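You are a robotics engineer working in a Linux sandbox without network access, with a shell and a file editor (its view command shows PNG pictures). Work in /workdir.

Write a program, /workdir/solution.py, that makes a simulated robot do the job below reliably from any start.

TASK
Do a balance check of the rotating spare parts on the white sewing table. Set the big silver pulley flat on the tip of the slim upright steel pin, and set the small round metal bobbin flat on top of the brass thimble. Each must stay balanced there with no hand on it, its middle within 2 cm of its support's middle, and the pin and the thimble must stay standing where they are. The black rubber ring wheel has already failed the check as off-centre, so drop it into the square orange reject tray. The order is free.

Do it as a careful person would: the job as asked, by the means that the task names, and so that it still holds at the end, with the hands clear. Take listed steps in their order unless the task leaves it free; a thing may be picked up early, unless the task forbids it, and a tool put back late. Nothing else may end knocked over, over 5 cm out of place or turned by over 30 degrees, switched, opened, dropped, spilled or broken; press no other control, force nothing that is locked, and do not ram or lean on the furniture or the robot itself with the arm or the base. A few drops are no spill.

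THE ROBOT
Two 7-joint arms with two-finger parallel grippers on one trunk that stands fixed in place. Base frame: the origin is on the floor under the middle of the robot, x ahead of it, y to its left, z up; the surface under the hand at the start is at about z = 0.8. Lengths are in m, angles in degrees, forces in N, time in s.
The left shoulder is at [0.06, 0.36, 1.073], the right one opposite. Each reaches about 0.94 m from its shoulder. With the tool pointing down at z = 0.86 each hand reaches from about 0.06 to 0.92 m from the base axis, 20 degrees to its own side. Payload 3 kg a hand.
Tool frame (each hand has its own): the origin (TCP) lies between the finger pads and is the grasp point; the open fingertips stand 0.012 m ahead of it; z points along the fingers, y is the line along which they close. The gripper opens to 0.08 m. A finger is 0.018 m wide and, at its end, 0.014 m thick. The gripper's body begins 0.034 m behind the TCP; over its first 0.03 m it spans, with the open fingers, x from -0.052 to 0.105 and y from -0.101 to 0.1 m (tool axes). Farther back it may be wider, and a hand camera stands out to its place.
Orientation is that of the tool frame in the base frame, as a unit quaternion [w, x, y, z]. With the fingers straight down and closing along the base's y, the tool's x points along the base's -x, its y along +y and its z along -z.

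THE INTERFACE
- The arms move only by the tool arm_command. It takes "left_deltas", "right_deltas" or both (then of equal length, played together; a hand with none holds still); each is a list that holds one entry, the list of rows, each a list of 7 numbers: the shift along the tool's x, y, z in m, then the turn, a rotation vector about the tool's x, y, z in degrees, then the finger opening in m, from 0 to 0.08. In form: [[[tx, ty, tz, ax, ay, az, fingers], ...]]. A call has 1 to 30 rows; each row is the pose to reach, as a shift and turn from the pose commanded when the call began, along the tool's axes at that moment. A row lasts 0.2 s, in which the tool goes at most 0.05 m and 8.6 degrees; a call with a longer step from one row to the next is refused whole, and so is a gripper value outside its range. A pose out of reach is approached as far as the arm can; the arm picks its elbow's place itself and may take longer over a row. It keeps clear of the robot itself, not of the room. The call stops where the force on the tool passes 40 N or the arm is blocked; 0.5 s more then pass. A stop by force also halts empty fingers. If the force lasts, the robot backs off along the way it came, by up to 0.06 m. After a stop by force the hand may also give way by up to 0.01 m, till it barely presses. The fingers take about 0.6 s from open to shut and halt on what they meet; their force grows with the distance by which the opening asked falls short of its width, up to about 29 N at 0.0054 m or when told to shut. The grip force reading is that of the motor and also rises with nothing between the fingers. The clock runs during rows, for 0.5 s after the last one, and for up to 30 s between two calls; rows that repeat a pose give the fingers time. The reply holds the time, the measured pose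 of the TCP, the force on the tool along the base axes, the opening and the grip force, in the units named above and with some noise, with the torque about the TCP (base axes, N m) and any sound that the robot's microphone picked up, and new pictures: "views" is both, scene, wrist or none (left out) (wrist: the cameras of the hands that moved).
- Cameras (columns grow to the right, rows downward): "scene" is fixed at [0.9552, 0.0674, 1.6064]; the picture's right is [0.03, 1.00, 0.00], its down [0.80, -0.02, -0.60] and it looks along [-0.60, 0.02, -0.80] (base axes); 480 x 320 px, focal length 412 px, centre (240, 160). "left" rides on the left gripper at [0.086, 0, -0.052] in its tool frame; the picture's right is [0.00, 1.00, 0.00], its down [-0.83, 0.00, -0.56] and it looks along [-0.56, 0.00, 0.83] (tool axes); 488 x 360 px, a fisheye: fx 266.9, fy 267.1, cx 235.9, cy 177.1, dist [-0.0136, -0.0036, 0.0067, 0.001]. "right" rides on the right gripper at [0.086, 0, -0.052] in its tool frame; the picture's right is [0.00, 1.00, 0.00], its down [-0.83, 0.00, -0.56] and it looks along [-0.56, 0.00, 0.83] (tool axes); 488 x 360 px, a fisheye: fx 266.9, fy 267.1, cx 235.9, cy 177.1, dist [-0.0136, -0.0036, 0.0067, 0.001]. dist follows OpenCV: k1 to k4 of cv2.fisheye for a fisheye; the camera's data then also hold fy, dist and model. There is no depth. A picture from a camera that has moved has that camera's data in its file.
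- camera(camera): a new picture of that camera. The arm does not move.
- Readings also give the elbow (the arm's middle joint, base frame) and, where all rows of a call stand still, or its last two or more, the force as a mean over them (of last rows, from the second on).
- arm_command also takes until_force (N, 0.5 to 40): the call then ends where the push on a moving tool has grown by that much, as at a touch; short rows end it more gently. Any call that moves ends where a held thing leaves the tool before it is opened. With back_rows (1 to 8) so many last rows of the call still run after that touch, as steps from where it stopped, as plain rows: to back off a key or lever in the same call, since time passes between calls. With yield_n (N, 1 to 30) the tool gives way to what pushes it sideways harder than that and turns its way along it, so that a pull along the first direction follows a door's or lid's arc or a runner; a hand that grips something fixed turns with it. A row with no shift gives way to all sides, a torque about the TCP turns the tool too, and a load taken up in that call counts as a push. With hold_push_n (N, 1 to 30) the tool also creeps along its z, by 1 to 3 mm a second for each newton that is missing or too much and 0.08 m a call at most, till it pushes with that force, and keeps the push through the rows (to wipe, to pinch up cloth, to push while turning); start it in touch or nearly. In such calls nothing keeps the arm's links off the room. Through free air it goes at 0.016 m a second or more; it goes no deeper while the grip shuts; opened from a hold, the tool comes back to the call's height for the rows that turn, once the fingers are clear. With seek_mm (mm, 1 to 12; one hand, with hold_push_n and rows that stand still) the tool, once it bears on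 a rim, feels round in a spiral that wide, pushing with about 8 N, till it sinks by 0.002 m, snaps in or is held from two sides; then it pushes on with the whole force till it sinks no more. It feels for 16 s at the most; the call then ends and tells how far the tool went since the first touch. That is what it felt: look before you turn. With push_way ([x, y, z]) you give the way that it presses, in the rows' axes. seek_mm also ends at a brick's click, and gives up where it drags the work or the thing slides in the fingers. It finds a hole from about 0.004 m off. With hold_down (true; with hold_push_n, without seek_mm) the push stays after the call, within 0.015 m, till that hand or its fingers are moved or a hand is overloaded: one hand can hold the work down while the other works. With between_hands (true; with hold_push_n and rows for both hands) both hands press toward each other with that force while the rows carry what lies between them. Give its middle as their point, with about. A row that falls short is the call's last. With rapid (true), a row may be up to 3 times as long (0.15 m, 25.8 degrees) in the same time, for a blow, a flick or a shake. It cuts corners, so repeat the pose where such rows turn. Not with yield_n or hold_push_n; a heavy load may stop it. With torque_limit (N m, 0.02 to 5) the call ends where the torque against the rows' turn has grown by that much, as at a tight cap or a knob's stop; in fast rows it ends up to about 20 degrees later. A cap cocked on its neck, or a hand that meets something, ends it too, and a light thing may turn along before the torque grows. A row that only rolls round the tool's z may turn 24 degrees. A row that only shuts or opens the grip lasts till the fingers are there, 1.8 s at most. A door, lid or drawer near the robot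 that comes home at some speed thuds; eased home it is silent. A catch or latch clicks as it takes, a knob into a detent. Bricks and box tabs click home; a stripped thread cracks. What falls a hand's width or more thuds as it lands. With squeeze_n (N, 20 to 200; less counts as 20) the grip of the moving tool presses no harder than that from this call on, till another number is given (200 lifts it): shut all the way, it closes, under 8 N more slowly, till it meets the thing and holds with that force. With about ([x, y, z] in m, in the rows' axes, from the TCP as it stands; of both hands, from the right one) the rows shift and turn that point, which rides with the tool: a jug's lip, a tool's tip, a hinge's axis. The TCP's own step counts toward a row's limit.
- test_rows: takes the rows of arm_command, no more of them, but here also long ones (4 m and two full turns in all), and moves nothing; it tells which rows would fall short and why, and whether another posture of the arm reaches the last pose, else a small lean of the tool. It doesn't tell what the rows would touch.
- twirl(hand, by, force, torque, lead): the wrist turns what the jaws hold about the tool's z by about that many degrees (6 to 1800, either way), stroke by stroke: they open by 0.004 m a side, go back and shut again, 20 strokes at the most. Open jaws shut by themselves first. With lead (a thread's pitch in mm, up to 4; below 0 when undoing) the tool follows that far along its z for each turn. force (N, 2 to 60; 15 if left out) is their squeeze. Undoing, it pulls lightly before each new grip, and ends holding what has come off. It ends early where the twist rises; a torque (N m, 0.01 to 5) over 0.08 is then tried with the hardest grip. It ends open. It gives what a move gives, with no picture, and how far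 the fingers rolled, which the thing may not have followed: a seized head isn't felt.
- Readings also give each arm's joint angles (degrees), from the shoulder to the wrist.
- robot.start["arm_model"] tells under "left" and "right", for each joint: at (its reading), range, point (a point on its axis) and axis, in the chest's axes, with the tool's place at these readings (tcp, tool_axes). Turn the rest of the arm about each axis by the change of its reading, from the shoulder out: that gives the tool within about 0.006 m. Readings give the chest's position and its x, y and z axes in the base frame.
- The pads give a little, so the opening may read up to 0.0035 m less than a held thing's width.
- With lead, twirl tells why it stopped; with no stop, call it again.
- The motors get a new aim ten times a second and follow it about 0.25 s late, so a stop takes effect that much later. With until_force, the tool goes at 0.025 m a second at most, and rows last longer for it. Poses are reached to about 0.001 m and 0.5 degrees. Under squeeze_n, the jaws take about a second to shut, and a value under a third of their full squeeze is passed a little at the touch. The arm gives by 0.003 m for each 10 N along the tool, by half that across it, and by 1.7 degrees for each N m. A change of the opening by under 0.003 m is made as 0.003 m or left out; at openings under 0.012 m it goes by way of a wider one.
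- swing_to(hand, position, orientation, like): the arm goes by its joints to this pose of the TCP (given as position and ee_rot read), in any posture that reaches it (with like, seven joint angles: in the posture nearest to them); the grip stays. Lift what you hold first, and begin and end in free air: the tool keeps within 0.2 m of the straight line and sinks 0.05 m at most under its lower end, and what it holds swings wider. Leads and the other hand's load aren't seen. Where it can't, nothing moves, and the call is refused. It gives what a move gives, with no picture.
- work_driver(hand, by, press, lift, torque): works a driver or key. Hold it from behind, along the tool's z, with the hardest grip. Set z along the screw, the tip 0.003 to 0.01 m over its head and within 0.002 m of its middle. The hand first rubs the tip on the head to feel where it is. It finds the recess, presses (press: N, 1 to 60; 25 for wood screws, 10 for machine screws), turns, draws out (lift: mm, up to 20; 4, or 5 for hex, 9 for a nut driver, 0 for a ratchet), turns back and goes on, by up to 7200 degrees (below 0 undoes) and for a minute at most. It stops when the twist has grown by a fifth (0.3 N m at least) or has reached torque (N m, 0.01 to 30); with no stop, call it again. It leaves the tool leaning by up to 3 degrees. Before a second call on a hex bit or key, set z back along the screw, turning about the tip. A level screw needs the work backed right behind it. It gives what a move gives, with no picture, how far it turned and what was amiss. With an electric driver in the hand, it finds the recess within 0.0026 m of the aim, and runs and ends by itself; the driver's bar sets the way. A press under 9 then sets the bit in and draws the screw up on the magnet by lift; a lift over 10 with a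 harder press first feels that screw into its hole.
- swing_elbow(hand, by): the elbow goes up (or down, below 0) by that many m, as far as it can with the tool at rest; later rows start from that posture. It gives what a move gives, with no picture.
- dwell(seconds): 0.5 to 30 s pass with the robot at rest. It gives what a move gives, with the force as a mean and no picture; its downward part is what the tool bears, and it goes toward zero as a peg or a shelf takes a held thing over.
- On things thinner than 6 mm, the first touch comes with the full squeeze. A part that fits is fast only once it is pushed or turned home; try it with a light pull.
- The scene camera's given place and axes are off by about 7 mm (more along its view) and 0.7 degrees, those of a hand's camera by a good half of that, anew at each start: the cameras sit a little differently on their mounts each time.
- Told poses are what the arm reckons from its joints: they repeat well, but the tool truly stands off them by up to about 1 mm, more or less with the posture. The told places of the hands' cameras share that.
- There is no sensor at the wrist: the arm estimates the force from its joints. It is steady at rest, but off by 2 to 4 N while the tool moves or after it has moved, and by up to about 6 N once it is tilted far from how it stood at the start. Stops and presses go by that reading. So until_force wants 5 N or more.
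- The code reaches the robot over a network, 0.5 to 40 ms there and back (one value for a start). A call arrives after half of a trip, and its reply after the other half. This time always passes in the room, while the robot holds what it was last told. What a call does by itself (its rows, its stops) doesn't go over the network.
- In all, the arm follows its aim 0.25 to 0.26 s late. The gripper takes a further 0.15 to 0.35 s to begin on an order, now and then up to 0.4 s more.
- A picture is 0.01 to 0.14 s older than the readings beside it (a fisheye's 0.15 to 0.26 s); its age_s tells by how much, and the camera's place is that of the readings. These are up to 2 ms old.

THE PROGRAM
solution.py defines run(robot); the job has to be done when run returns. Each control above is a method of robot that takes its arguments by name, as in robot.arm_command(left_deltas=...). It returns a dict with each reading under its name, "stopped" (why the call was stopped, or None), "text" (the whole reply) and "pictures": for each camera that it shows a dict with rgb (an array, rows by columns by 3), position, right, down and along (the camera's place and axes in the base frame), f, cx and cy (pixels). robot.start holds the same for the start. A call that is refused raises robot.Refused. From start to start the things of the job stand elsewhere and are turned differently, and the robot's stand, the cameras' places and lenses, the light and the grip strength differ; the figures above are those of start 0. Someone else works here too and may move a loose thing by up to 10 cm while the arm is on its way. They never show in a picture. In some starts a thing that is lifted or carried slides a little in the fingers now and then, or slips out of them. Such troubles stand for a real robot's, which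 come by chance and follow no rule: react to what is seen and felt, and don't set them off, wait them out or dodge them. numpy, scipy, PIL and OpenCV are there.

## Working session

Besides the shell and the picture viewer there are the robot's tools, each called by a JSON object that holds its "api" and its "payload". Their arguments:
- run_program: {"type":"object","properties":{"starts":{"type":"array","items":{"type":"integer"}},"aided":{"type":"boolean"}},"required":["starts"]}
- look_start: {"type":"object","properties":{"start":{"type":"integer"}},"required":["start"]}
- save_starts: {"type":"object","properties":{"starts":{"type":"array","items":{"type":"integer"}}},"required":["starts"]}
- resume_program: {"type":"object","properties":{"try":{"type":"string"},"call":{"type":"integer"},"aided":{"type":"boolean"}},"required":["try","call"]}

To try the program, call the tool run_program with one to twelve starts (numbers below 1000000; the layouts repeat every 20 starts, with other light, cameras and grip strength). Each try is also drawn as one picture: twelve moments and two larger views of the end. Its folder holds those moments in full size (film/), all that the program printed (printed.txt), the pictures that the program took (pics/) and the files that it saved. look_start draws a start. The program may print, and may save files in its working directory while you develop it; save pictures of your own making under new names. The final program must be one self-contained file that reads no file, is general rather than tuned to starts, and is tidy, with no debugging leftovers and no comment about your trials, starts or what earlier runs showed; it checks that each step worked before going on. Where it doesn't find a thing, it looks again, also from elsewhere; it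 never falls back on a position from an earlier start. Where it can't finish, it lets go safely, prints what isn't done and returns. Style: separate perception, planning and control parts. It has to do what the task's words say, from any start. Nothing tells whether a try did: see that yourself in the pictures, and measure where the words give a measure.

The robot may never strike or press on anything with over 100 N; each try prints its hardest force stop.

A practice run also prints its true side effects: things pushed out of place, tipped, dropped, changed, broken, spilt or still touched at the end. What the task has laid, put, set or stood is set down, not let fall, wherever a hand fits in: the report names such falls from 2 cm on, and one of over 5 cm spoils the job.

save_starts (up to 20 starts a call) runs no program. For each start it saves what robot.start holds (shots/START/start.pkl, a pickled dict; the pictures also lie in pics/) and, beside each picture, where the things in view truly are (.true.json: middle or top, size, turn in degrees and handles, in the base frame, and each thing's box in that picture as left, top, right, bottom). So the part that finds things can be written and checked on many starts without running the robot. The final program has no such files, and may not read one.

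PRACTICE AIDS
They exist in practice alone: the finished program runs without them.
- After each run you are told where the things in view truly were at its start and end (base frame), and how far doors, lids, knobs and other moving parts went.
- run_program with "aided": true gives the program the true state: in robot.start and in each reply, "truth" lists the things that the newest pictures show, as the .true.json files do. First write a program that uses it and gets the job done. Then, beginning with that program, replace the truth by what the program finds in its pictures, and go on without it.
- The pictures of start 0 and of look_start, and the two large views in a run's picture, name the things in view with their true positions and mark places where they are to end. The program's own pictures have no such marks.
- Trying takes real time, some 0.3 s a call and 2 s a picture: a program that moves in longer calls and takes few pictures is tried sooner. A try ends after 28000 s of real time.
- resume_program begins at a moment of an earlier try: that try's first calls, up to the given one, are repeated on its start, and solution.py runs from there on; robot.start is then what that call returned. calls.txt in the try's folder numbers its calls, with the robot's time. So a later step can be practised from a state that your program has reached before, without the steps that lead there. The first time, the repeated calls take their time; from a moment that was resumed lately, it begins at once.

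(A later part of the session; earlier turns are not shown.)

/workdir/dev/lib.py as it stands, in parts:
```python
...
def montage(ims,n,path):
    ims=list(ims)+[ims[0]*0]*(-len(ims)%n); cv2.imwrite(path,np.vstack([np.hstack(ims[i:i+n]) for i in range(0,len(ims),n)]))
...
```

{"api": "run_program", "payload": {"starts": [3000,3101,3202,3303,3404,3505,3606,3707,3808,3909]}}

```text
start 3000: the program ran to its end; ended at 237 s after 125 calls; force stops 0; side effects: none; picture: runs/016_start3000/film.png
truly, at the start (base frame, m): new small pulley middle [0.466, 0.282, 0.812], turned -153.0 degrees; press die middle [0.63, 0.119, 0.817], turned -2.0 degrees; full bobbin middle [0.515, -0.059, 0.804], turned 86.0 degrees; new thimble middle [0.489, 0.08, 0.81], turned -72.0 degrees; new winder tyre middle [0.405, 0.154, 0.803], turned -27.0 degrees; counting cup middle [0.637, -0.111, 0.817], turned -94.0 degrees; corner lockstitch machine table drawer middle [0.56, -0.119, 0.71], slid to 0.0 (shut 0.0, open 0.172); spoon middle [0.82, 0.176, 0.804], turned -90.0 degrees
truly, at the end (base frame, m): new small pulley middle [0.63, 0.119, 0.846], turned -165.0 degrees; press die middle [0.63, 0.119, 0.817], turned -2.0 degrees; full bobbin middle [0.489, 0.08, 0.825], turned 98.0 degrees; new thimble middle [0.489, 0.08, 0.811], turned -72.0 degrees; new winder tyre middle [0.638, -0.112, 0.807], turned -60.0 degrees; counting cup middle [0.637, -0.111, 0.817], turned -94.0 degrees
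truly, parts that move: corner lockstitch machine table drawer slides from 0 (shut) to 172 (open) mm: 0 at the start, 0 to 0 on the way, 0 at the end; corner lockstitch machine slide plate slides from 0 (shut) to 45 (open) mm: 0 at the start, 0 to 0 on the way, 0 at the end; corner lockstitch machine foot lifter turns from 0 (shut) to 70 (open) degrees: 70 at the start, 70 to 70 on the way, 70 at the end; corner lockstitch machine tension knob turns from 0 (shut) to 180 (open) degrees: 90 at the start, 90 to 90 on the way, 90 at the end; corner lockstitch machine needle bar slides from 0 (shut) to 24 (open) mm: 0 at the start, 0 to 0 on the way, 0 at the end; corner lockstitch machine presser foot slides from 0 (shut) to 12 (open) mm: 12 at the start, 12 to 12 on the way, 12 at the end; corner lockstitch machine feed dog slides from -6 (shut) to 6 (open) mm: 0 at the start, 0 to 0 on the way, 0 at the end
pulley: stopped in row 17 (left hand): the held thing left the tool; trying again
done: ring in the tray
done: bobbin on the thimble
done: pulley on the pin

start 3101: the program ran to its end; ended at 218 s after 115 calls; force stops 0; side effects: none; picture: runs/016_start3101/film.png
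truly, at the start (base frame, m): new small pulley middle [0.513, 0.266, 0.812], turned -62.0 degrees; press die middle [0.619, 0.195, 0.817], turned -28.0 degrees; full bobbin middle [0.354, 0.312, 0.804], turned 33.0 degrees; new thimble middle [0.613, 0.119, 0.81], turned -89.0 degrees; new winder tyre middle [0.525, 0.138, 0.803], turned 142.0 degrees; counting cup middle [0.587, -0.074, 0.817], turned 9.0 degrees; corner lockstitch machine foot lifter middle [0.979, 0.025, 0.913], turned to 70.0 degrees (shut 0.0, open 70.0); spoon middle [0.82, 0.218, 0.804], turned -90.0 degrees; corner lockstitch machine tension knob middle [1.006, -0.088, 0.95], turned to 90.0 degrees (shut 0.0, open 180.0); corner lockstitch machine slide plate middle [0.93, -0.035, 0.817], slid to 0.0 (shut 0.0, open 0.045); corner lockstitch machine presser foot middle [1.0, -0.02, 0.857], slid to 0.012 (shut 0.0, open 0.012)
truly, at the end (base frame, m): new small pulley middle [0.619, 0.195, 0.846], turned -67.0 degrees; press die middle [0.619, 0.195, 0.817], turned -28.0 degrees; full bobbin middle [0.612, 0.119, 0.825], turned -47.0 degrees; new thimble middle [0.613, 0.119, 0.811], turned -89.0 degrees; new winder tyre middle [0.587, -0.073, 0.807], turned 124.0 degrees; counting cup middle [0.587, -0.074, 0.817], turned 9.0 degrees
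truly, parts that move: corner lockstitch machine foot lifter turns from 0 (shut) to 70 (open) degrees: 70 at the start, 70 to 70 on the way, 70 at the end; corner lockstitch machine tension knob turns from 0 (shut) to 180 (open) degrees: 90 at the start, 90 to 90 on the way, 90 at the end; corner lockstitch machine slide plate slides from 0 (shut) to 45 (open) mm: 0 at the start, 0 to 0 on the way, 0 at the end; corner lockstitch machine presser foot slides from 0 (shut) to 12 (open) mm: 12 at the start, 12 to 12 on the way, 12 at the end; corner lockstitch machine needle bar slides from 0 (shut) to 24 (open) mm: 0 at the start, 0 to 0 on the way, 0 at the end; corner lockstitch machine feed dog slides from -6 (shut) to 6 (open) mm: 0 at the start, 0 to 0 on the way, 0 at the end
bobbin: stopped in row 8 (right hand): the held thing left the tool; trying again
bobbin: the bobbin is not where it was; trying again
done: ring in the tray
done: bobbin on the thimble
done: pulley on the pin

start 3202: the program ran to its end; ended at 199 s after 106 calls; force stops 0; side effects: none; picture: runs/016_start3202/film.png
truly, at the start (base frame, m): new small pulley middle [0.422, 0.076, 0.812], turned -33.0 degrees; press die middle [0.635, -0.134, 0.817], turned -28.0 degrees; full bobbin middle [0.3, -0.16, 0.804], turned 12.0 degrees; new thimble middle [0.756, -0.132, 0.81], turned 52.0 degrees; new winder tyre middle [0.418, -0.092, 0.803], turned -166.0 degrees; counting cup middle [0.668, 0.022, 0.817], turned 165.0 degrees; corner lockstitch machine table drawer middle [0.51, -0.119, 0.71], slid to 0.0 (shut 0.0, open 0.172); spoon middle [0.77, 0.07, 0.804], turned -90.0 degrees
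truly, at the end (base frame, m): new small pulley middle [0.634, -0.134, 0.846], turned -63.0 degrees; press die middle [0.635, -0.134, 0.817], turned -28.0 degrees; full bobbin middle [0.756, -0.132, 0.825], turned 19.0 degrees; new thimble middle [0.757, -0.132, 0.811], turned 52.0 degrees; new winder tyre middle [0.667, 0.021, 0.807], turned -143.0 degrees; counting cup middle [0.668, 0.022, 0.817], turned 165.0 degrees
truly, parts that move: corner lockstitch machine table drawer slides from 0 (shut) to 172 (open) mm: 0 at the start, 0 to 0 on the way, 0 at the end; corner lockstitch machine slide plate slides from 0 (shut) to 45 (open) mm: 0 at the start, 0 to 0 on the way, 0 at the end; corner lockstitch machine tension knob turns from 0 (shut) to 180 (open) degrees: 90 at the start, 90 to 90 on the way, 90 at the end; corner lockstitch machine presser foot slides from 0 (shut) to 12 (open) mm: 12 at the start, 12 to 12 on the way, 12 at the end; corner lockstitch machine foot lifter turns from 0 (shut) to 70 (open) degrees: 70 at the start, 70 to 70 on the way, 70 at the end; corner lockstitch machine needle bar slides from 0 (shut) to 24 (open) mm: 0 at the start, 0 to 0 on the way, 0 at the end; corner lockstitch machine feed dog slides from -6 (shut) to 6 (open) mm: 0 at the start, 0 to 0 on the way, 0 at the end
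bobbin: the bobbin is not where it was; trying again
done: ring in the tray
done: bobbin on the thimble
done: pulley on the pin

start 3303: the program ran to its end; ended at 227 s after 125 calls; force stops 0; side effects: none; picture: runs/016_start3303/film.png
truly, at the start (base frame, m): new small pulley middle [0.37, 0.303, 0.812], turned -103.0 degrees; press die middle [0.562, 0.108, 0.817], turned 97.0 degrees; full bobbin middle [0.297, 0.151, 0.804], turned -12.0 degrees; new thimble middle [0.283, -0.024, 0.81], turned -167.0 degrees; new winder tyre middle [0.358, -0.123, 0.803], turned -99.0 degrees; counting cup middle [0.436, 0.031, 0.817], turned -14.0 degrees; spoon middle [0.72, 0.217, 0.804], turned -90.0 degrees; corner lockstitch machine tension knob middle [0.906, -0.038, 0.95], turned to 90.0 degrees (shut 0.0, open 180.0)
truly, at the end (base frame, m): new small pulley middle [0.562, 0.109, 0.846], turned -125.0 degrees; press die middle [0.562, 0.108, 0.817], turned 97.0 degrees; full bobbin middle [0.282, -0.024, 0.825], turned -20.0 degrees; new thimble middle [0.283, -0.024, 0.811], turned -167.0 degrees; new winder tyre middle [0.435, 0.031, 0.807], turned -81.0 degrees; counting cup middle [0.436, 0.031, 0.817], turned -14.0 degrees
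truly, parts that move: corner lockstitch machine tension knob turns from 0 (shut) to 180 (open) degrees: 90 at the start, 90 to 90 on the way, 90 at the end; corner lockstitch machine slide plate slides from 0 (shut) to 45 (open) mm: 0 at the start, 0 to 0 on the way, 0 at the end; corner lockstitch machine foot lifter turns from 0 (shut) to 70 (open) degrees: 70 at the start, 70 to 70 on the way, 70 at the end; corner lockstitch machine presser foot slides from 0 (shut) to 12 (open) mm: 12 at the start, 12 to 12 on the way, 12 at the end; corner lockstitch machine table drawer slides from 0 (shut) to 172 (open) mm: 0 at the start, 0 to 0 on the way, 0 at the end; corner lockstitch machine needle bar slides from 0 (shut) to 24 (open) mm: 0 at the start, 0 to 0 on the way, 0 at the end; corner lockstitch machine feed dog slides from -6 (shut) to 6 (open) mm: 0 at the start, 0 to 0 on the way, 0 at the end
ring: the tray is not where it was; trying again
done: ring in the tray
done: bobbin on the thimble
done: pulley on the pin

start 3404: the program ran to its end; ended at 304 s after 163 calls; force stops 0; side effects: none; picture: runs/016_start3404/film.png
truly, at the start (base frame, m): new small pulley middle [0.404, 0.148, 0.812], turned 41.0 degrees; press die middle [0.364, 0.031, 0.817], turned -102.0 degrees; full bobbin middle [0.43, 0.257, 0.804], turned -121.0 degrees; new thimble middle [0.544, 0.21, 0.81], turned 144.0 degrees; new winder tyre middle [0.442, -0.106, 0.803], turned 104.0 degrees; counting cup middle [0.329, -0.151, 0.817], turned 78.0 degrees; spoon middle [0.77, 0.158, 0.804], turned -90.0 degrees; corner lockstitch machine table drawer middle [0.51, -0.119, 0.71], slid to 0.0 (shut 0.0, open 0.172)
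truly, at the end (base frame, m): new small pulley middle [0.364, 0.031, 0.846], turned 27.0 degrees; full bobbin middle [0.544, 0.21, 0.825], turned -122.0 degrees; new thimble middle [0.544, 0.21, 0.811], turned 144.0 degrees; new winder tyre middle [0.329, -0.15, 0.807], turned 93.0 degrees; counting cup middle [0.329, -0.151, 0.817], turned 78.0 degrees
truly, parts that move: corner lockstitch machine table drawer slides from 0 (shut) to 172 (open) mm: 0 at the start, 0 to 0 on the way, 0 at the end; corner lockstitch machine slide plate slides from 0 (shut) to 45 (open) mm: 0 at the start, 0 to 0 on the way, 0 at the end; corner lockstitch machine foot lifter turns from 0 (shut) to 70 (open) degrees: 70 at the start, 70 to 70 on the way, 70 at the end; corner lockstitch machine tension knob turns from 0 (shut) to 180 (open) degrees: 90 at the start, 90 to 90 on the way, 90 at the end; corner lockstitch machine presser foot slides from 0 (shut) to 12 (open) mm: 12 at the start, 12 to 12 on the way, 12 at the end; corner lockstitch machine needle bar slides from 0 (shut) to 24 (open) mm: 0 at the start, 0 to 0 on the way, 0 at the end
pulley: stopped in row 5 (left hand): the held thing left the tool; trying again
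pulley: stopped in row 6 (left hand): the held thing left the tool; trying again
pulley: stopped in row 5 (left hand): the held thing left the tool; trying again
pulley: stopped in row 6 (left hand): the held thing left the tool; trying again
done: ring in the tray
done: bobbin on the thimble
done: pulley on the pin

start 3505: the program ran to its end; ended at 216 s after 112 calls; force stops 0; side effects: none; picture: runs/016_start3505/film.png
truly, at the start (base frame, m): new small pulley middle [0.315, 0.24, 0.812], turned -125.0 degrees; press die middle [0.483, 0.239, 0.817], turned -137.0 degrees; full bobbin middle [0.272, -0.05, 0.804], turned 15.0 degrees; new thimble middle [0.541, -0.204, 0.81], turned -54.0 degrees; new winder tyre middle [0.396, -0.013, 0.803], turned 121.0 degrees; counting cup middle [0.485, -0.077, 0.817], turned -98.0 degrees; corner lockstitch machine tension knob middle [0.906, -0.138, 0.95], turned to 90.0 degrees (shut 0.0, open 180.0); spoon middle [0.646, 0.066, 0.804], turned -90.0 degrees; corner lockstitch machine slide plate middle [0.83, -0.085, 0.817], slid to 0.0 (shut 0.0, open 0.045); corner lockstitch machine needle bar middle [0.9, -0.085, 0.879], slid to 0.0 (shut 0.0, open 0.024); corner lockstitch machine foot lifter middle [0.879, -0.025, 0.913], turned to 70.0 degrees (shut 0.0, open 70.0); corner lockstitch machine presser foot middle [0.9, -0.07, 0.857], slid to 0.012 (shut 0.0, open 0.012); corner lockstitch machine table drawer middle [0.46, -0.169, 0.71], slid to 0.0 (shut 0.0, open 0.172)
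truly, at the end (base frame, m): new small pulley middle [0.483, 0.239, 0.846], turned 163.0 degrees; full bobbin middle [0.541, -0.204, 0.825], turned -16.0 degrees; new thimble middle [0.541, -0.204, 0.811], turned -54.0 degrees; new winder tyre middle [0.486, -0.078, 0.807], turned 118.0 degrees; counting cup middle [0.485, -0.077, 0.817], turned -98.0 degrees
truly, parts that move: corner lockstitch machine tension knob turns from 0 (shut) to 180 (open) degrees: 90 at the start, 90 to 90 on the way, 90 at the end; corner lockstitch machine slide plate slides from 0 (shut) to 45 (open) mm: 0 at the start, 0 to 0 on the way, 0 at the end; corner lockstitch machine needle bar slides from 0 (shut) to 24 (open) mm: 0 at the start, 0 to 0 on the way, 0 at the end; corner lockstitch machine foot lifter turns from 0 (shut) to 70 (open) degrees: 70 at the start, 70 to 70 on the way, 70 at the end; corner lockstitch machine presser foot slides from 0 (shut) to 12 (open) mm: 12 at the start, 12 to 12 on the way, 12 at the end; corner lockstitch machine table drawer slides from 0 (shut) to 172 (open) mm: 0 at the start, 0 to 0 on the way, 0 at the end; corner lockstitch machine feed dog slides from -6 (shut) to 6 (open) mm: 0 at the start, 0 to 0 on the way, 0 at the end
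bobbin: the bobbin is not where it was; trying again
done: ring in the tray
done: bobbin on the thimble
done: pulley on the pin

start 3606: the program ran to its end; ended at 170 s after 91 calls; force stops 0; side effects: none; picture: runs/016_start3606/film.png
truly, at the start (base frame, m): new small pulley middle [0.407, 0.143, 0.812], turned -118.0 degrees; press die middle [0.4, 0.227, 0.817], turned -51.0 degrees; full bobbin middle [0.478, 0.218, 0.804], turned -161.0 degrees; new thimble middle [0.705, -0.032, 0.81], turned -37.0 degrees; new winder tyre middle [0.514, -0.07, 0.803], turned -29.0 degrees; counting cup middle [0.355, -0.1, 0.817], turned 12.0 degrees; spoon middle [0.77, 0.214, 0.804], turned -90.0 degrees; corner lockstitch machine tension knob middle [0.956, -0.138, 0.95], turned to 90.0 degrees (shut 0.0, open 180.0); corner lockstitch machine table drawer middle [0.51, -0.169, 0.71], slid to 0.0 (shut 0.0, open 0.172); corner lockstitch machine slide plate middle [0.88, -0.085, 0.817], slid to 0.0 (shut 0.0, open 0.045); corner lockstitch machine foot lifter middle [0.929, -0.025, 0.913], turned to 70.0 degrees (shut 0.0, open 70.0); corner lockstitch machine needle bar middle [0.95, -0.085, 0.879], slid to 0.0 (shut 0.0, open 0.024); corner lockstitch machine presser foot middle [0.95, -0.07, 0.857], slid to 0.012 (shut 0.0, open 0.012)
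truly, at the end (base frame, m): new small pulley middle [0.4, 0.227, 0.846], turned -107.0 degrees; full bobbin middle [0.705, -0.032, 0.825], turned 171.0 degrees; new thimble middle [0.706, -0.032, 0.811], turned -37.0 degrees; new winder tyre middle [0.354, -0.1, 0.807], turned -20.0 degrees; counting cup middle [0.355, -0.1, 0.817], turned 12.0 degrees
truly, parts that move: corner lockstitch machine tension knob turns from 0 (shut) to 180 (open) degrees: 90 at the start, 90 to 90 on the way, 90 at the end; corner lockstitch machine table drawer slides from 0 (shut) to 172 (open) mm: 0 at the start, 0 to 0 on the way, 0 at the end; corner lockstitch machine slide plate slides from 0 (shut) to 45 (open) mm: 0 at the start, 0 to 0 on the way, 0 at the end; corner lockstitch machine foot lifter turns from 0 (shut) to 70 (open) degrees: 70 at the start, 70 to 70 on the way, 70 at the end; corner lockstitch machine needle bar slides from 0 (shut) to 24 (open) mm: 0 at the start, 0 to 0 on the way, 0 at the end; corner lockstitch machine presser foot slides from 0 (shut) to 12 (open) mm: 12 at the start, 12 to 12 on the way, 12 at the end; corner lockstitch machine feed dog slides from -6 (shut) to 6 (open) mm: 0 at the start, 0 to 0 on the way, 0 at the end
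done: ring in the tray
done: bobbin on the thimble
done: pulley on the pin

start 3707: the program ran to its end; ended at 208 s after 116 calls; force stops 0; side effects: none; picture: runs/016_start3707/film.png
truly, at the start (base frame, m): new small pulley middle [0.427, 0.033, 0.812], turned -6.0 degrees; press die middle [0.407, 0.225, 0.817], turned -73.0 degrees; full bobbin middle [0.48, -0.234, 0.804], turned 179.0 degrees; new thimble middle [0.419, -0.028, 0.81], turned 161.0 degrees; new winder tyre middle [0.305, -0.013, 0.803], turned 88.0 degrees; counting cup middle [0.591, -0.218, 0.817], turned -83.0 degrees; spoon middle [0.77, 0.024, 0.804], turned -90.0 degrees; corner lockstitch machine table drawer middle [0.51, -0.169, 0.71], slid to 0.0 (shut 0.0, open 0.172); corner lockstitch machine tension knob middle [0.956, -0.138, 0.95], turned to 90.0 degrees (shut 0.0, open 180.0); corner lockstitch machine slide plate middle [0.88, -0.085, 0.817], slid to 0.0 (shut 0.0, open 0.045)
truly, at the end (base frame, m): new small pulley middle [0.407, 0.225, 0.846], turned 14.0 degrees; full bobbin middle [0.419, -0.028, 0.825], turned -155.0 degrees; new thimble middle [0.419, -0.028, 0.811], turned 161.0 degrees; new winder tyre middle [0.591, -0.218, 0.807], turned 48.0 degrees; counting cup middle [0.591, -0.218, 0.817], turned -83.0 degrees
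truly, parts that move: corner lockstitch machine table drawer slides from 0 (shut) to 172 (open) mm: 0 at the start, 0 to 0 on the way, 0 at the end; corner lockstitch machine tension knob turns from 0 (shut) to 180 (open) degrees: 90 at the start, 90 to 90 on the way, 90 at the end; corner lockstitch machine slide plate slides from 0 (shut) to 45 (open) mm: 0 at the start, 0 to 0 on the way, 0 at the end; corner lockstitch machine presser foot slides from 0 (shut) to 12 (open) mm: 12 at the start, 12 to 12 on the way, 12 at the end; corner lockstitch machine foot lifter turns from 0 (shut) to 70 (open) degrees: 70 at the start, 70 to 70 on the way, 70 at the end; corner lockstitch machine needle bar slides from 0 (shut) to 24 (open) mm: 0 at the start, 0 to 0 on the way, 0 at the end
bobbin: the bobbin is not where it was; trying again
done: ring in the tray
done: bobbin on the thimble
done: pulley on the pin

start 3808: the program ran to its end; ended at 179 s after 92 calls; force stops 0; side effects: none; picture: runs/016_start3808/film.png
truly, at the start (base frame, m): new small pulley middle [0.543, 0.094, 0.812], turned 49.0 degrees; press die middle [0.643, 0.176, 0.817], turned -148.0 degrees; full bobbin middle [0.55, -0.143, 0.804], turned -105.0 degrees; new thimble middle [0.716, -0.179, 0.81], turned 106.0 degrees; new winder tyre middle [0.376, -0.093, 0.803], turned -24.0 degrees; counting cup middle [0.453, -0.163, 0.817], turned -94.0 degrees; spoon middle [0.82, 0.153, 0.804], turned -90.0 degrees
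truly, at the end (base frame, m): new small pulley middle [0.643, 0.176, 0.846], turned 60.0 degrees; press die middle [0.643, 0.176, 0.817], turned -148.0 degrees; full bobbin middle [0.715, -0.179, 0.825], turned -84.0 degrees; new thimble middle [0.716, -0.179, 0.811], turned 106.0 degrees; new winder tyre middle [0.453, -0.165, 0.807], turned -8.0 degrees; counting cup middle [0.453, -0.163, 0.817], turned -93.0 degrees
truly, parts that move: corner lockstitch machine slide plate slides from 0 (shut) to 45 (open) mm: 0 at the start, 0 to 0 on the way, 0 at the end; corner lockstitch machine foot lifter turns from 0 (shut) to 70 (open) degrees: 70 at the start, 70 to 70 on the way, 70 at the end; corner lockstitch machine tension knob turns from 0 (shut) to 180 (open) degrees: 90 at the start, 90 to 90 on the way, 90 at the end; corner lockstitch machine table drawer slides from 0 (shut) to 172 (open) mm: 0 at the start, 0 to 0 on the way, 0 at the end; corner lockstitch machine presser foot slides from 0 (shut) to 12 (open) mm: 12 at the start, 12 to 12 on the way, 12 at the end; corner lockstitch machine needle bar slides from 0 (shut) to 24 (open) mm: 0 at the start, 0 to 0 on the way, 0 at the end; corner lockstitch machine feed dog slides from -6 (shut) to 6 (open) mm: 0 at the start, 0 to 0 on the way, 0 at the end
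done: ring in the tray
done: bobbin on the thimble
done: pulley on the pin

start 3909: the program ran to its end; ended at 222 s after 120 calls; force stops 0; side effects: none; picture: runs/016_start3909/film.png
truly, at the start (base frame, m): new small pulley middle [0.463, 0.249, 0.812], turned 52.0 degrees; press die middle [0.603, 0.232, 0.817], turned 41.0 degrees; full bobbin middle [0.369, 0.071, 0.804], turned -24.0 degrees; new thimble middle [0.393, 0.026, 0.81], turned 152.0 degrees; new winder tyre middle [0.343, 0.189, 0.803], turned -11.0 degrees; counting cup middle [0.503, -0.046, 0.817], turned -6.0 degrees; corner lockstitch machine tension knob middle [0.956, -0.038, 0.95], turned to 90.0 degrees (shut 0.0, open 180.0); corner lockstitch machine needle bar middle [0.95, 0.015, 0.879], slid to 0.0 (shut 0.0, open 0.024); corner lockstitch machine slide plate middle [0.88, 0.015, 0.817], slid to 0.0 (shut 0.0, open 0.045); spoon middle [0.77, 0.212, 0.804], turned -90.0 degrees; corner lockstitch machine presser foot middle [0.95, 0.03, 0.857], slid to 0.012 (shut 0.0, open 0.012); corner lockstitch machine table drawer middle [0.51, -0.069, 0.71], slid to 0.0 (shut 0.0, open 0.172)
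truly, at the end (base frame, m): new small pulley middle [0.603, 0.232, 0.846], turned 61.0 degrees; full bobbin middle [0.392, 0.027, 0.825], turned -35.0 degrees; new thimble middle [0.393, 0.026, 0.811], turned 152.0 degrees; new winder tyre middle [0.503, -0.046, 0.807], turned -39.0 degrees; counting cup middle [0.503, -0.046, 0.817], turned -6.0 degrees
truly, parts that move: corner lockstitch machine tension knob turns from 0 (shut) to 180 (open) degrees: 90 at the start, 90 to 90 on the way, 90 at the end; corner lockstitch machine needle bar slides from 0 (shut) to 24 (open) mm: 0 at the start, 0 to 0 on the way, 0 at the end; corner lockstitch machine slide plate slides from 0 (shut) to 45 (open) mm: 0 at the start, 0 to 0 on the way, 0 at the end; corner lockstitch machine presser foot slides from 0 (shut) to 12 (open) mm: 12 at the start, 12 to 12 on the way, 12 at the end; corner lockstitch machine table drawer slides from 0 (shut) to 172 (open) mm: 0 at the start, 0 to 0 on the way, 0 at the end; corner lockstitch machine foot lifter turns from 0 (shut) to 70 (open) degrees: 70 at the start, 70 to 70 on the way, 70 at the end; corner lockstitch machine feed dog slides from -6 (shut) to 6 (open) mm: 0 at the start, 0 to 0 on the way, 0 at the end
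bobbin: the bobbin is not where it was; trying again
pulley: stopped in row 8 (left hand): the held thing left the tool; trying again
done: ring in the tray
done: bobbin on the thimble
done: pulley on the pin
```

```bash
cd /workdir/runs/016_start3404 && ls pics | grep png | tr '\n' ' '; echo; awk '{printf "%s:%s ", $1, $2}' calls.txt; echo; python3 - <<'EOF'
import json,glob,numpy as np
for f in sorted(glob.glob('pics/*.json'))[22:]:
    j=json.load(open(f)); 
    print(f[5:-5], np.round(np.array(j['position'])*1000), np.round(j['right'],2))
EOF
```

```text
000_left.png 000_right.png 000_scene.png 002_right.png 004_left.png 007_right.png 009_left.png 012_right.png 014_left.png 020_left.png 027_left.png 030_left.png 035_left.png 041_left.png 046_left.png 049_left.png 053_left.png 055_left.png 061_left.png 069_left.png 074_left.png 079_left.png 082_left.png 085_left.png 088_left.png 091_left.png 099_left.png 102_left.png 104_left.png 107_left.png 111_left.png 114_left.png 121_left.png 123_left.png 126_left.png 128_left.png 130_left.png 133_left.png 139_left.png 142_left.png 144_left.png 146_left.png 149_left.png 151_left.png 158_left.png 160_left.png 163_left.png 165_left.png 167_left.png 170_left.png 174_left.png 182_left.png 186_left.png 188_left.png 193_left.png 195_left.png 
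1:2.1 2:2.9 3:4.9 4:5.6 5:7.5 6:8.2 7:10.0 8:10.7 9:12.6 10:13.3 11:15.1 12:15.8 13:23.9 14:26.1 15:28.8 16:29.5 17:32.7 18:34.0 19:36.6 20:38.1 21:38.8 22:42.9 23:43.6 24:45.3 25:47.0 26:50.1 27:50.8 28:52.5 29:54.0 30:55.7 31:56.9 32:57.6 33:60.2 34:62.0 35:64.3 36:65.0 37:69.1 38:69.8 39:72.8 40:74.3 41:75.0 42:79.1 43:79.8 44:82.1 45:83.9 46:87.2 47:87.9 48:90.2 49:91.5 50:92.6 51:93.7 52:94.8 53:97.4 54:98.1 55:99.9 56:101.0 57:102.8 58:103.5 59:105.4 60:107.5 61:108.7 62:109.4 63:112.8 64:113.5 65:117.6 66:118.3 67:121.0 68:122.5 69:123.2 70:127.3 71:128.1 72:130.4 73:132.2 74:133.8 75:135.1 76:136.8 77:138.7 78:139.4 79:142.4 80:143.2 81:148.1 82:148.8 83:152.9 84:153.6 85:156.4 86:158.2 87:160.1 88:160.8 89:164.9 90:165.6 91:168.1 92:169.6 93:170.9 94:172.6 95:174.5 96:175.2 97:178.3 98:179.0 99:184.0 100:184.7 101:188.9 102:189.6 103:192.4 104:193.1 105:197.2 106:197.9 107:200.2 108:201.7 109:203.0 110:204.7 111:206.6 112:207.3 113:210.4 114:211.1 115:215.9 116:216.7 117:220.8 118:221.6 119:224.2 120:224.9 121:229.0 122:229.8 123:232.0 124:233.6 125:234.9 126:236.6 127:238.5 128:239.2 129:242.3 130:243.0 131:247.7 132:248.4 133:252.6 134:253.3 135:256.1 136:256.8 137:261.0 138:261.7 139:264.1 140:266.0 141:268.7 142:269.4 143:271.9 144:273.2 145:274.3 146:275.4 147:276.5 148:278.5 149:279.2 150:281.1 151:283.1 152:284.2 153:284.9 154:286.9 155:287.7 156:290.4 157:292.5 158:294.6 159:295.3 160:297.6 161:298.3 162:300.4 163:303.6 
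082_left [374.  84. 917.] [ 0.98 -0.21  0.  ]
085_left [311.  23. 916.] [-0.13  0.99 -0.  ]
088_left [332. 192. 918.] [0.53 0.85 0.  ]
091_left [331. 192. 865.] [0.53 0.85 0.  ]
099_left [ 407.  142. 1010.] [0.95 0.3  0.01]
102_left [ 359.   80. 1010.] [0.05 1.   0.  ]
104_left [375.  84. 917.] [ 0.98 -0.21  0.  ]
107_left [310.  24. 916.] [-0.13  0.99 -0.  ]
111_left [343. 164. 917.] [0.57 0.82 0.  ]
114_left [344. 165. 866.] [ 0.57  0.82 -0.  ]
121_left [ 389.  182. 1010.] [0.94 0.35 0.  ]
123_left [ 345.  116. 1010.] [-0.01  1.    0.  ]
126_left [375.  84. 917.] [ 0.98 -0.21  0.  ]
128_left [310.  24. 917.] [-0.13  0.99 -0.  ]
130_left [343. 166. 918.] [ 0.56  0.83 -0.  ]
133_left [344. 165. 865.] [ 0.56  0.83 -0.  ]
139_left [ 389.  182. 1009.] [0.94 0.35 0.  ]
142_left [ 344.  116. 1010.] [-0.01  1.   -0.  ]
144_left [375.  84. 917.] [ 0.98 -0.21  0.  ]
146_left [311.  23. 917.] [-0.13  0.99 -0.  ]
149_left [344. 166. 918.] [ 0.56  0.83 -0.  ]
151_left [344. 166. 867.] [ 0.56  0.83 -0.  ]
158_left [ 389.  182. 1010.] [0.94 0.35 0.  ]
160_left [ 344.  117. 1010.] [-0.01  1.   -0.  ]
163_left [375.  83. 917.] [ 0.98 -0.21 -0.  ]
165_left [310.  23. 918.] [-0.13  0.99 -0.  ]
167_left [343. 165. 917.] [0.56 0.83 0.01]
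170_left [344. 165. 866.] [0.56 0.83 0.01]
174_left [345.  51. 912.] [ 0.74  0.68 -0.  ]
182_left [306.  93. 900.] [ 0.74  0.68 -0.  ]
186_left [317.  81. 954.] [0.74 0.68 0.  ]
188_left [296. -90. 989.] [0.89 0.47 0.  ]
193_left [477. 230. 955.] [0.29 0.96 0.  ]
195_left [316.  82. 955.] [0.74 0.68 0.  ]
```

View /workdir/runs/016_start3404/film.png

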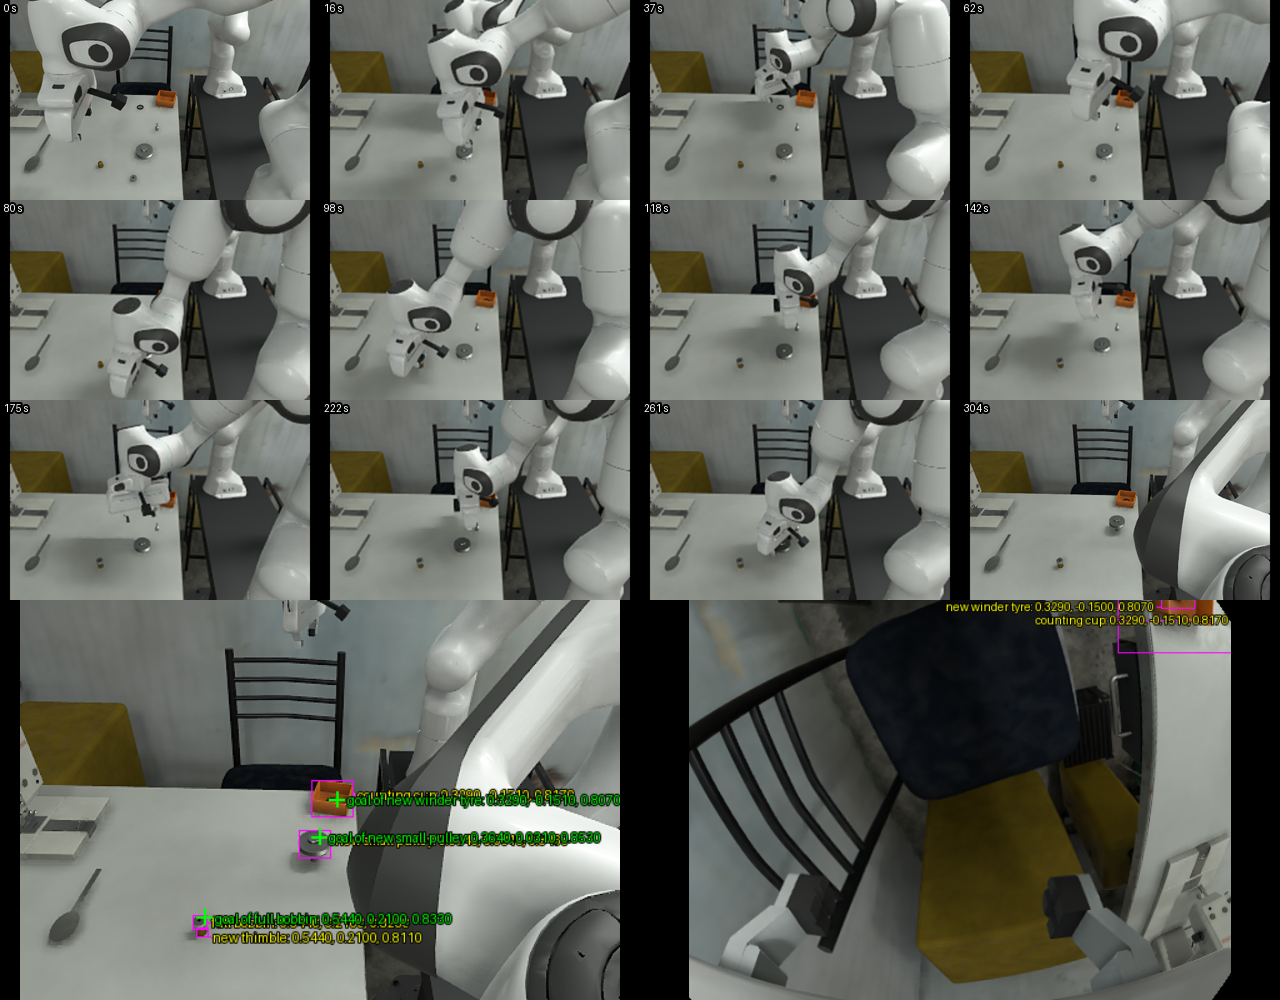

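```bash
cd /workdir && python3 - <<'EOF'
import sys; sys.path.insert(0,'/workdir/dev')
from lib import *
d='/workdir/runs/016_start3404/pics/'
ims=[cv2.resize(cv2.imread(d+f'{n:03d}_left.png')[150:360,90:390],None,fx=1.5,fy=1.5,interpolation=cv2.INTER_CUBIC) for n in (91,114,133,151,170,174)]
montage(ims,3,'/workdir/dev/m3404.png')
EOF
cat > solution.py <<'EOF'
def run(robot):
    s = robot.start
    print("start", s["clock"], s["left_position"], s["left_opening"], s["left_grip_force"], s["left_contact_force"])
    for k in range(5):
        r = robot.arm_command(left_deltas=[[[0, 0, -0.009, 0, 0, 0, 0.0506]]], views="wrist")
        print(r["clock"], r["left_position"], r["left_opening"], r["left_grip_force"], r["left_contact_force"], r["stopped"])
EOF
```

```text
(no output)
```

View /workdir/dev/m3404.png

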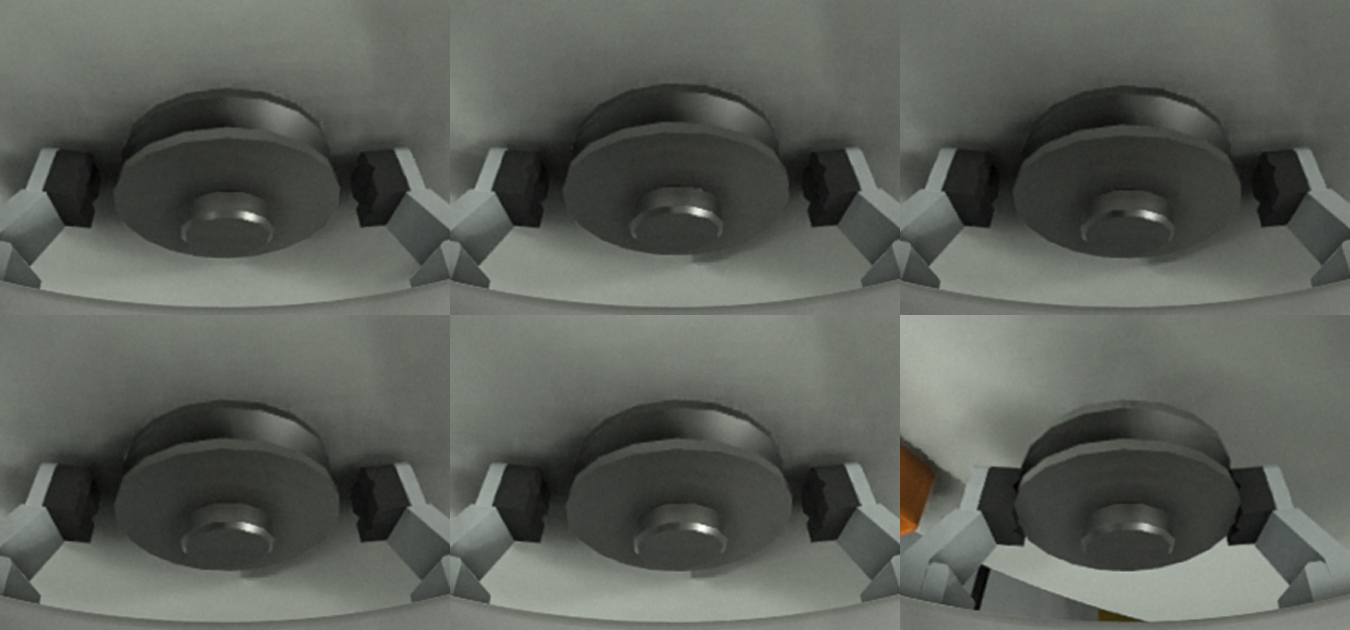

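{"api": "resume_program", "payload": {"try": "016_start3404", "call": 107, "aided": true}}

```text
start 3404: the program ran to its end; ended at 203 s after 5 calls; force stops 0; side effects: none; picture: runs/017_start3404/film.png
truly, at the start (base frame, m): new small pulley middle [0.404, 0.148, 0.812], turned 41.0 degrees; press die middle [0.364, 0.031, 0.817], turned -102.0 degrees; full bobbin middle [0.43, 0.257, 0.804], turned -121.0 degrees; new thimble middle [0.544, 0.21, 0.81], turned 144.0 degrees; new winder tyre middle [0.442, -0.106, 0.803], turned 104.0 degrees; counting cup middle [0.329, -0.151, 0.817], turned 78.0 degrees; spoon middle [0.77, 0.158, 0.804], turned -90.0 degrees; corner lockstitch machine table drawer middle [0.51, -0.119, 0.71], slid to 0.0 (shut 0.0, open 0.172)
truly, at the end (base frame, m): new small pulley middle [0.41, 0.119, 0.812], turned 41.0 degrees; press die middle [0.364, 0.031, 0.817], turned -102.0 degrees; full bobbin middle [0.544, 0.21, 0.825], turned -122.0 degrees; new thimble middle [0.544, 0.21, 0.811], turned 144.0 degrees; new winder tyre middle [0.329, -0.15, 0.807], turned 93.0 degrees; counting cup middle [0.329, -0.151, 0.817], turned 78.0 degrees; corner lockstitch machine table drawer middle [0.51, -0.119, 0.71], slid to 0.0 (shut 0.0, open 0.172); spoon middle [0.77, 0.158, 0.804], turned -90.0 degrees
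truly, parts that move: corner lockstitch machine table drawer slides from 0 (shut) to 172 (open) mm: 0 at the start, 0 to 0 on the way, 0 at the end; corner lockstitch machine slide plate slides from 0 (shut) to 45 (open) mm: 0 at the start, 0 to 0 on the way, 0 at the end; corner lockstitch machine foot lifter turns from 0 (shut) to 70 (open) degrees: 70 at the start, 70 to 70 on the way, 70 at the end; corner lockstitch machine tension knob turns from 0 (shut) to 180 (open) degrees: 90 at the start, 90 to 90 on the way, 90 at the end; corner lockstitch machine presser foot slides from 0 (shut) to 12 (open) mm: 12 at the start, 12 to 12 on the way, 12 at the end
start 200.2 [0.4147, 0.1174, 0.8127] 0.0574 43.3 [-0.7, -1.0, 0.8]
200.9 [0.4144, 0.118, 0.8215] 0.0582 1.3 [0.0, -0.8, -0.6] None
201.7 [0.4143, 0.1181, 0.8309] 0.0574 43.0 [0.3, -0.2, -1.4] None
202.4 [0.4139, 0.1181, 0.8398] 0.0484 0.1 [0.3, 0.4, 0.3] None
202.8 [0.4139, 0.1181, 0.8401] 0.0507 0.0 [0.2, 0.8, -0.1] stopped in row 1 (left hand): the held thing left the tool; the commanded pose is now the measured one
203.5 [0.4137, 0.118, 0.8492] 0.0507 0.0 [-0.1, -0.3, -0.4] None
```

```bash
cd /workdir && ls runs/017_start3404/pics | tr '\n' ' '; python3 - <<'EOF'
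import sys; sys.path.insert(0,'/workdir/dev')
from lib import *
fs=sorted(glob.glob('/workdir/runs/017_start3404/pics/*_left.png'))[-6:]
print(fs)
ims=[cv2.resize(cv2.imread(f)[110:360,90:390],None,fx=1.4,fy=1.4,interpolation=cv2.INTER_CUBIC) for f in fs]
montage(ims,3,'/workdir/dev/m3404b.png')
EOF
```

```text
136_left.json 136_left.png 137_left.json 137_left.png 138_left.json 138_left.png 139_left.json 139_left.png 140_left.json 140_left.png ['/workdir/runs/017_start3404/pics/136_left.png', '/workdir/runs/017_start3404/pics/137_left.png', '/workdir/runs/017_start3404/pics/138_left.png', '/workdir/runs/017_start3404/pics/139_left.png', '/workdir/runs/017_start3404/pics/140_left.png']
```

View /workdir/dev/m3404b.png

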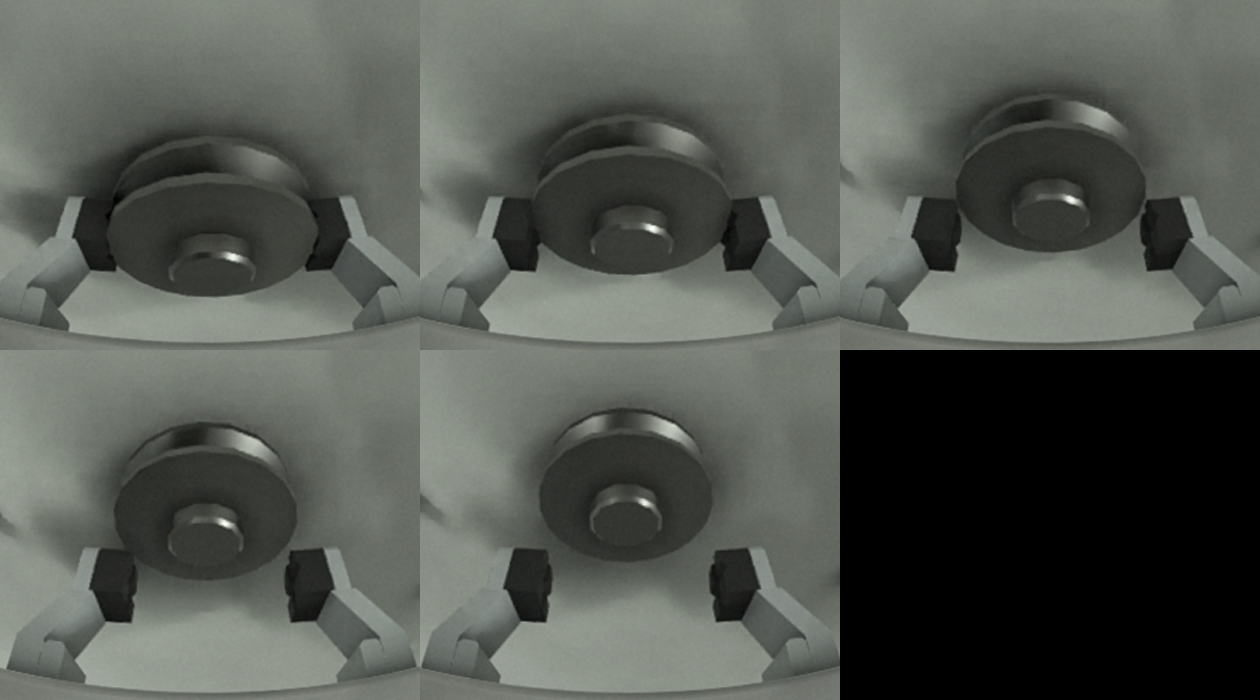

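```bash
cd /workdir && cat > solution.py <<'EOF'
import numpy as np
from scipy.spatial.transform import Rotation
def run(robot):
    def go(rows, **k): return robot.arm_command(left_deltas=[[list(map(float, r)) for r in rows]], **k)
    def rel(r):
        w, x, y, z = r["left_ee_rot"]; A = Rotation.from_quat([x, y, z, w]).as_matrix()
        p = [t for t in r["truth"] if "pulley" in t["name"]][0]
        return (np.array(p["middle"]) - r["left_position"]) @ A, p["middle"]
    r = go([[0]*6 + [0.0776]], views="wrist")
    print("before", r["left_position"], rel(r))
    for off in (0.0, 0.005, 0.0, 0.005, -0.003, 0.003, 0.0):
        d = rel(r)[0]
        go([[d[0] - off, d[1], 0, 0, 0, 0, 0.0776]] * 2)
        go([[0]*6 + [0.0506]] * 3)
        z0 = r["left_position"][2]
        a = go([[0, 0, -z, 0, 0, 0, 0.0506] for z in (0.004, 0.012, 0.023, 0.034, 0.042, 0.046)])
        r = go([[0]*6 + [0.0506]], views="wrist")
        print(off, (rel(r)[0] * 1000).round(1), r["left_opening"], r["left_grip_force"], a["stopped"])
        h = r["left_position"][2] - 0.8137
        go([[0, 0, h * k / 16, 0, 0, 0, 0.0506] for k in range(1, 17)], until_force=6)
        r = go([[0]*6 + [0.0776]] * 3)
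        r = go([[0, 0, r["left_position"][2] - 0.8135, 0, 0, 0, 0.0776]] * 2, views="wrist")
EOF
```

```text
(no output)
```

{"api": "resume_program", "payload": {"try": "016_start3404", "call": 106, "aided": true}}

```text
start 3404: the program crashed; ended at 199 s after 1 calls; force stops 0; side effects: none; picture: runs/018_start3404/film.png
truly, at the start (base frame, m): new small pulley middle [0.404, 0.148, 0.812], turned 41.0 degrees; press die middle [0.364, 0.031, 0.817], turned -102.0 degrees; full bobbin middle [0.43, 0.257, 0.804], turned -121.0 degrees; new thimble middle [0.544, 0.21, 0.81], turned 144.0 degrees; new winder tyre middle [0.442, -0.106, 0.803], turned 104.0 degrees; counting cup middle [0.329, -0.151, 0.817], turned 78.0 degrees; spoon middle [0.77, 0.158, 0.804], turned -90.0 degrees; corner lockstitch machine table drawer middle [0.51, -0.119, 0.71], slid to 0.0 (shut 0.0, open 0.172)
truly, at the end (base frame, m): new small pulley middle [0.414, 0.118, 0.812], turned 41.0 degrees; press die middle [0.364, 0.031, 0.817], turned -102.0 degrees; full bobbin middle [0.544, 0.21, 0.825], turned -122.0 degrees; new thimble middle [0.544, 0.21, 0.811], turned 144.0 degrees; new winder tyre middle [0.329, -0.15, 0.807], turned 93.0 degrees; counting cup middle [0.329, -0.151, 0.817], turned 78.0 degrees; corner lockstitch machine table drawer middle [0.51, -0.119, 0.71], slid to 0.0 (shut 0.0, open 0.172); spoon middle [0.77, 0.158, 0.804], turned -90.0 degrees
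truly, parts that move: corner lockstitch machine table drawer slides from 0 (shut) to 172 (open) mm: 0 at the start, 0 to 0 on the way, 0 at the end; corner lockstitch machine slide plate slides from 0 (shut) to 45 (open) mm: 0 at the start, 0 to 0 on the way, 0 at the end; corner lockstitch machine foot lifter turns from 0 (shut) to 70 (open) degrees: 70 at the start, 70 to 70 on the way, 70 at the end; corner lockstitch machine tension knob turns from 0 (shut) to 180 (open) degrees: 90 at the start, 90 to 90 on the way, 90 at the end; corner lockstitch machine presser foot slides from 0 (shut) to 12 (open) mm: 12 at the start, 12 to 12 on the way, 12 at the end
Traceback (most recent call last):
  File "solution.py", line 10, in run
    print("before", r["left_position"], rel(r))
                                        ~~~^^^
  File "solution.py", line 8, in rel
    return (np.array(p["middle"]) - r["left_position"]) @ A, p["middle"]
                     ~^^^^^^^^^^
KeyError: 'middle'
```

```bash
cd /workdir && python3 -c "
import json,glob
j=json.load(open(glob.glob('shots/0/pics/*left*.true.json')[0])); print(str(j)[:400])"
```

```text
{'time_s': 0.0, 'things': [{'name': 'new small pulley', 'centre': [0.466, 0.282, 0.812], 'size': [0.06, 0.06, 0.024], 'yaw': -153.0, 'tilt': 0, 'foot_top_z': [0.8, 0.824], 'box': [176, -17, 233, 35]}, {'name': 'press die', 'centre': [0.63, 0.119, 0.817], 'size': [0.014, 0.014, 0.034], 'yaw': -2.0, 'tilt': 0, 'foot_top_z': [0.8, 0.834], 'box': [92, 133, 108, 151]}, {'name': 'full bobbin', 'centre':
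```

```bash
cd /workdir && sed -i 's/p\["middle"\]/p["centre"]/g' solution.py
```

```text
(no output)
```

{"api": "resume_program", "payload": {"try": "016_start3404", "call": 106, "aided": true}}

```text
start 3404: the program ran to its end; ended at 277 s after 50 calls; force stops 0; side effects: none; picture: runs/019_start3404/film.png
truly, at the start (base frame, m): new small pulley middle [0.404, 0.148, 0.812], turned 41.0 degrees; press die middle [0.364, 0.031, 0.817], turned -102.0 degrees; full bobbin middle [0.43, 0.257, 0.804], turned -121.0 degrees; new thimble middle [0.544, 0.21, 0.81], turned 144.0 degrees; new winder tyre middle [0.442, -0.106, 0.803], turned 104.0 degrees; counting cup middle [0.329, -0.151, 0.817], turned 78.0 degrees; spoon middle [0.77, 0.158, 0.804], turned -90.0 degrees; corner lockstitch machine table drawer middle [0.51, -0.119, 0.71], slid to 0.0 (shut 0.0, open 0.172)
truly, at the end (base frame, m): new small pulley middle [0.41, 0.123, 0.812], turned 41.0 degrees; press die middle [0.364, 0.031, 0.817], turned -102.0 degrees; full bobbin middle [0.544, 0.21, 0.825], turned -122.0 degrees; new thimble middle [0.544, 0.21, 0.811], turned 144.0 degrees; new winder tyre middle [0.329, -0.15, 0.807], turned 93.0 degrees; counting cup middle [0.329, -0.151, 0.817], turned 78.0 degrees; corner lockstitch machine table drawer middle [0.51, -0.119, 0.71], slid to 0.0 (shut 0.0, open 0.172); spoon middle [0.77, 0.158, 0.804], turned -90.0 degrees
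truly, parts that move: corner lockstitch machine table drawer slides from 0 (shut) to 172 (open) mm: 0 at the start, 0 to 0 on the way, 0 at the end
before [0.4146, 0.1174, 0.8127] (array([0.00083006, 0.00016024, 0.00070379]), [0.414, 0.118, 0.812])
0.0 [ 0.5 -0.8 47.2] 0.0507 0.1 stopped in row 6 (left hand): the held thing left the tool; the commanded pose is now the measured one
0.005 [ 5.6  0.4 35.9] 0.0507 0.0 stopped in row 5 (left hand): the held thing left the tool; the commanded pose is now the measured one
0.0 [-0.   0.1  1.3] 0.0574 43.4 None
0.005 [4.8 0.1 1.2] 0.0574 43.3 None
-0.003 [-3.6  0.5  1.3] 0.0574 43.4 None
0.003 [ 7.5  1.9 47.9] 0.0507 0.2 stopped in row 6 (left hand): the held thing left the tool; the commanded pose is now the measured one
0.0 [0.3 0.4 0.9] 0.0574 43.2 None
```

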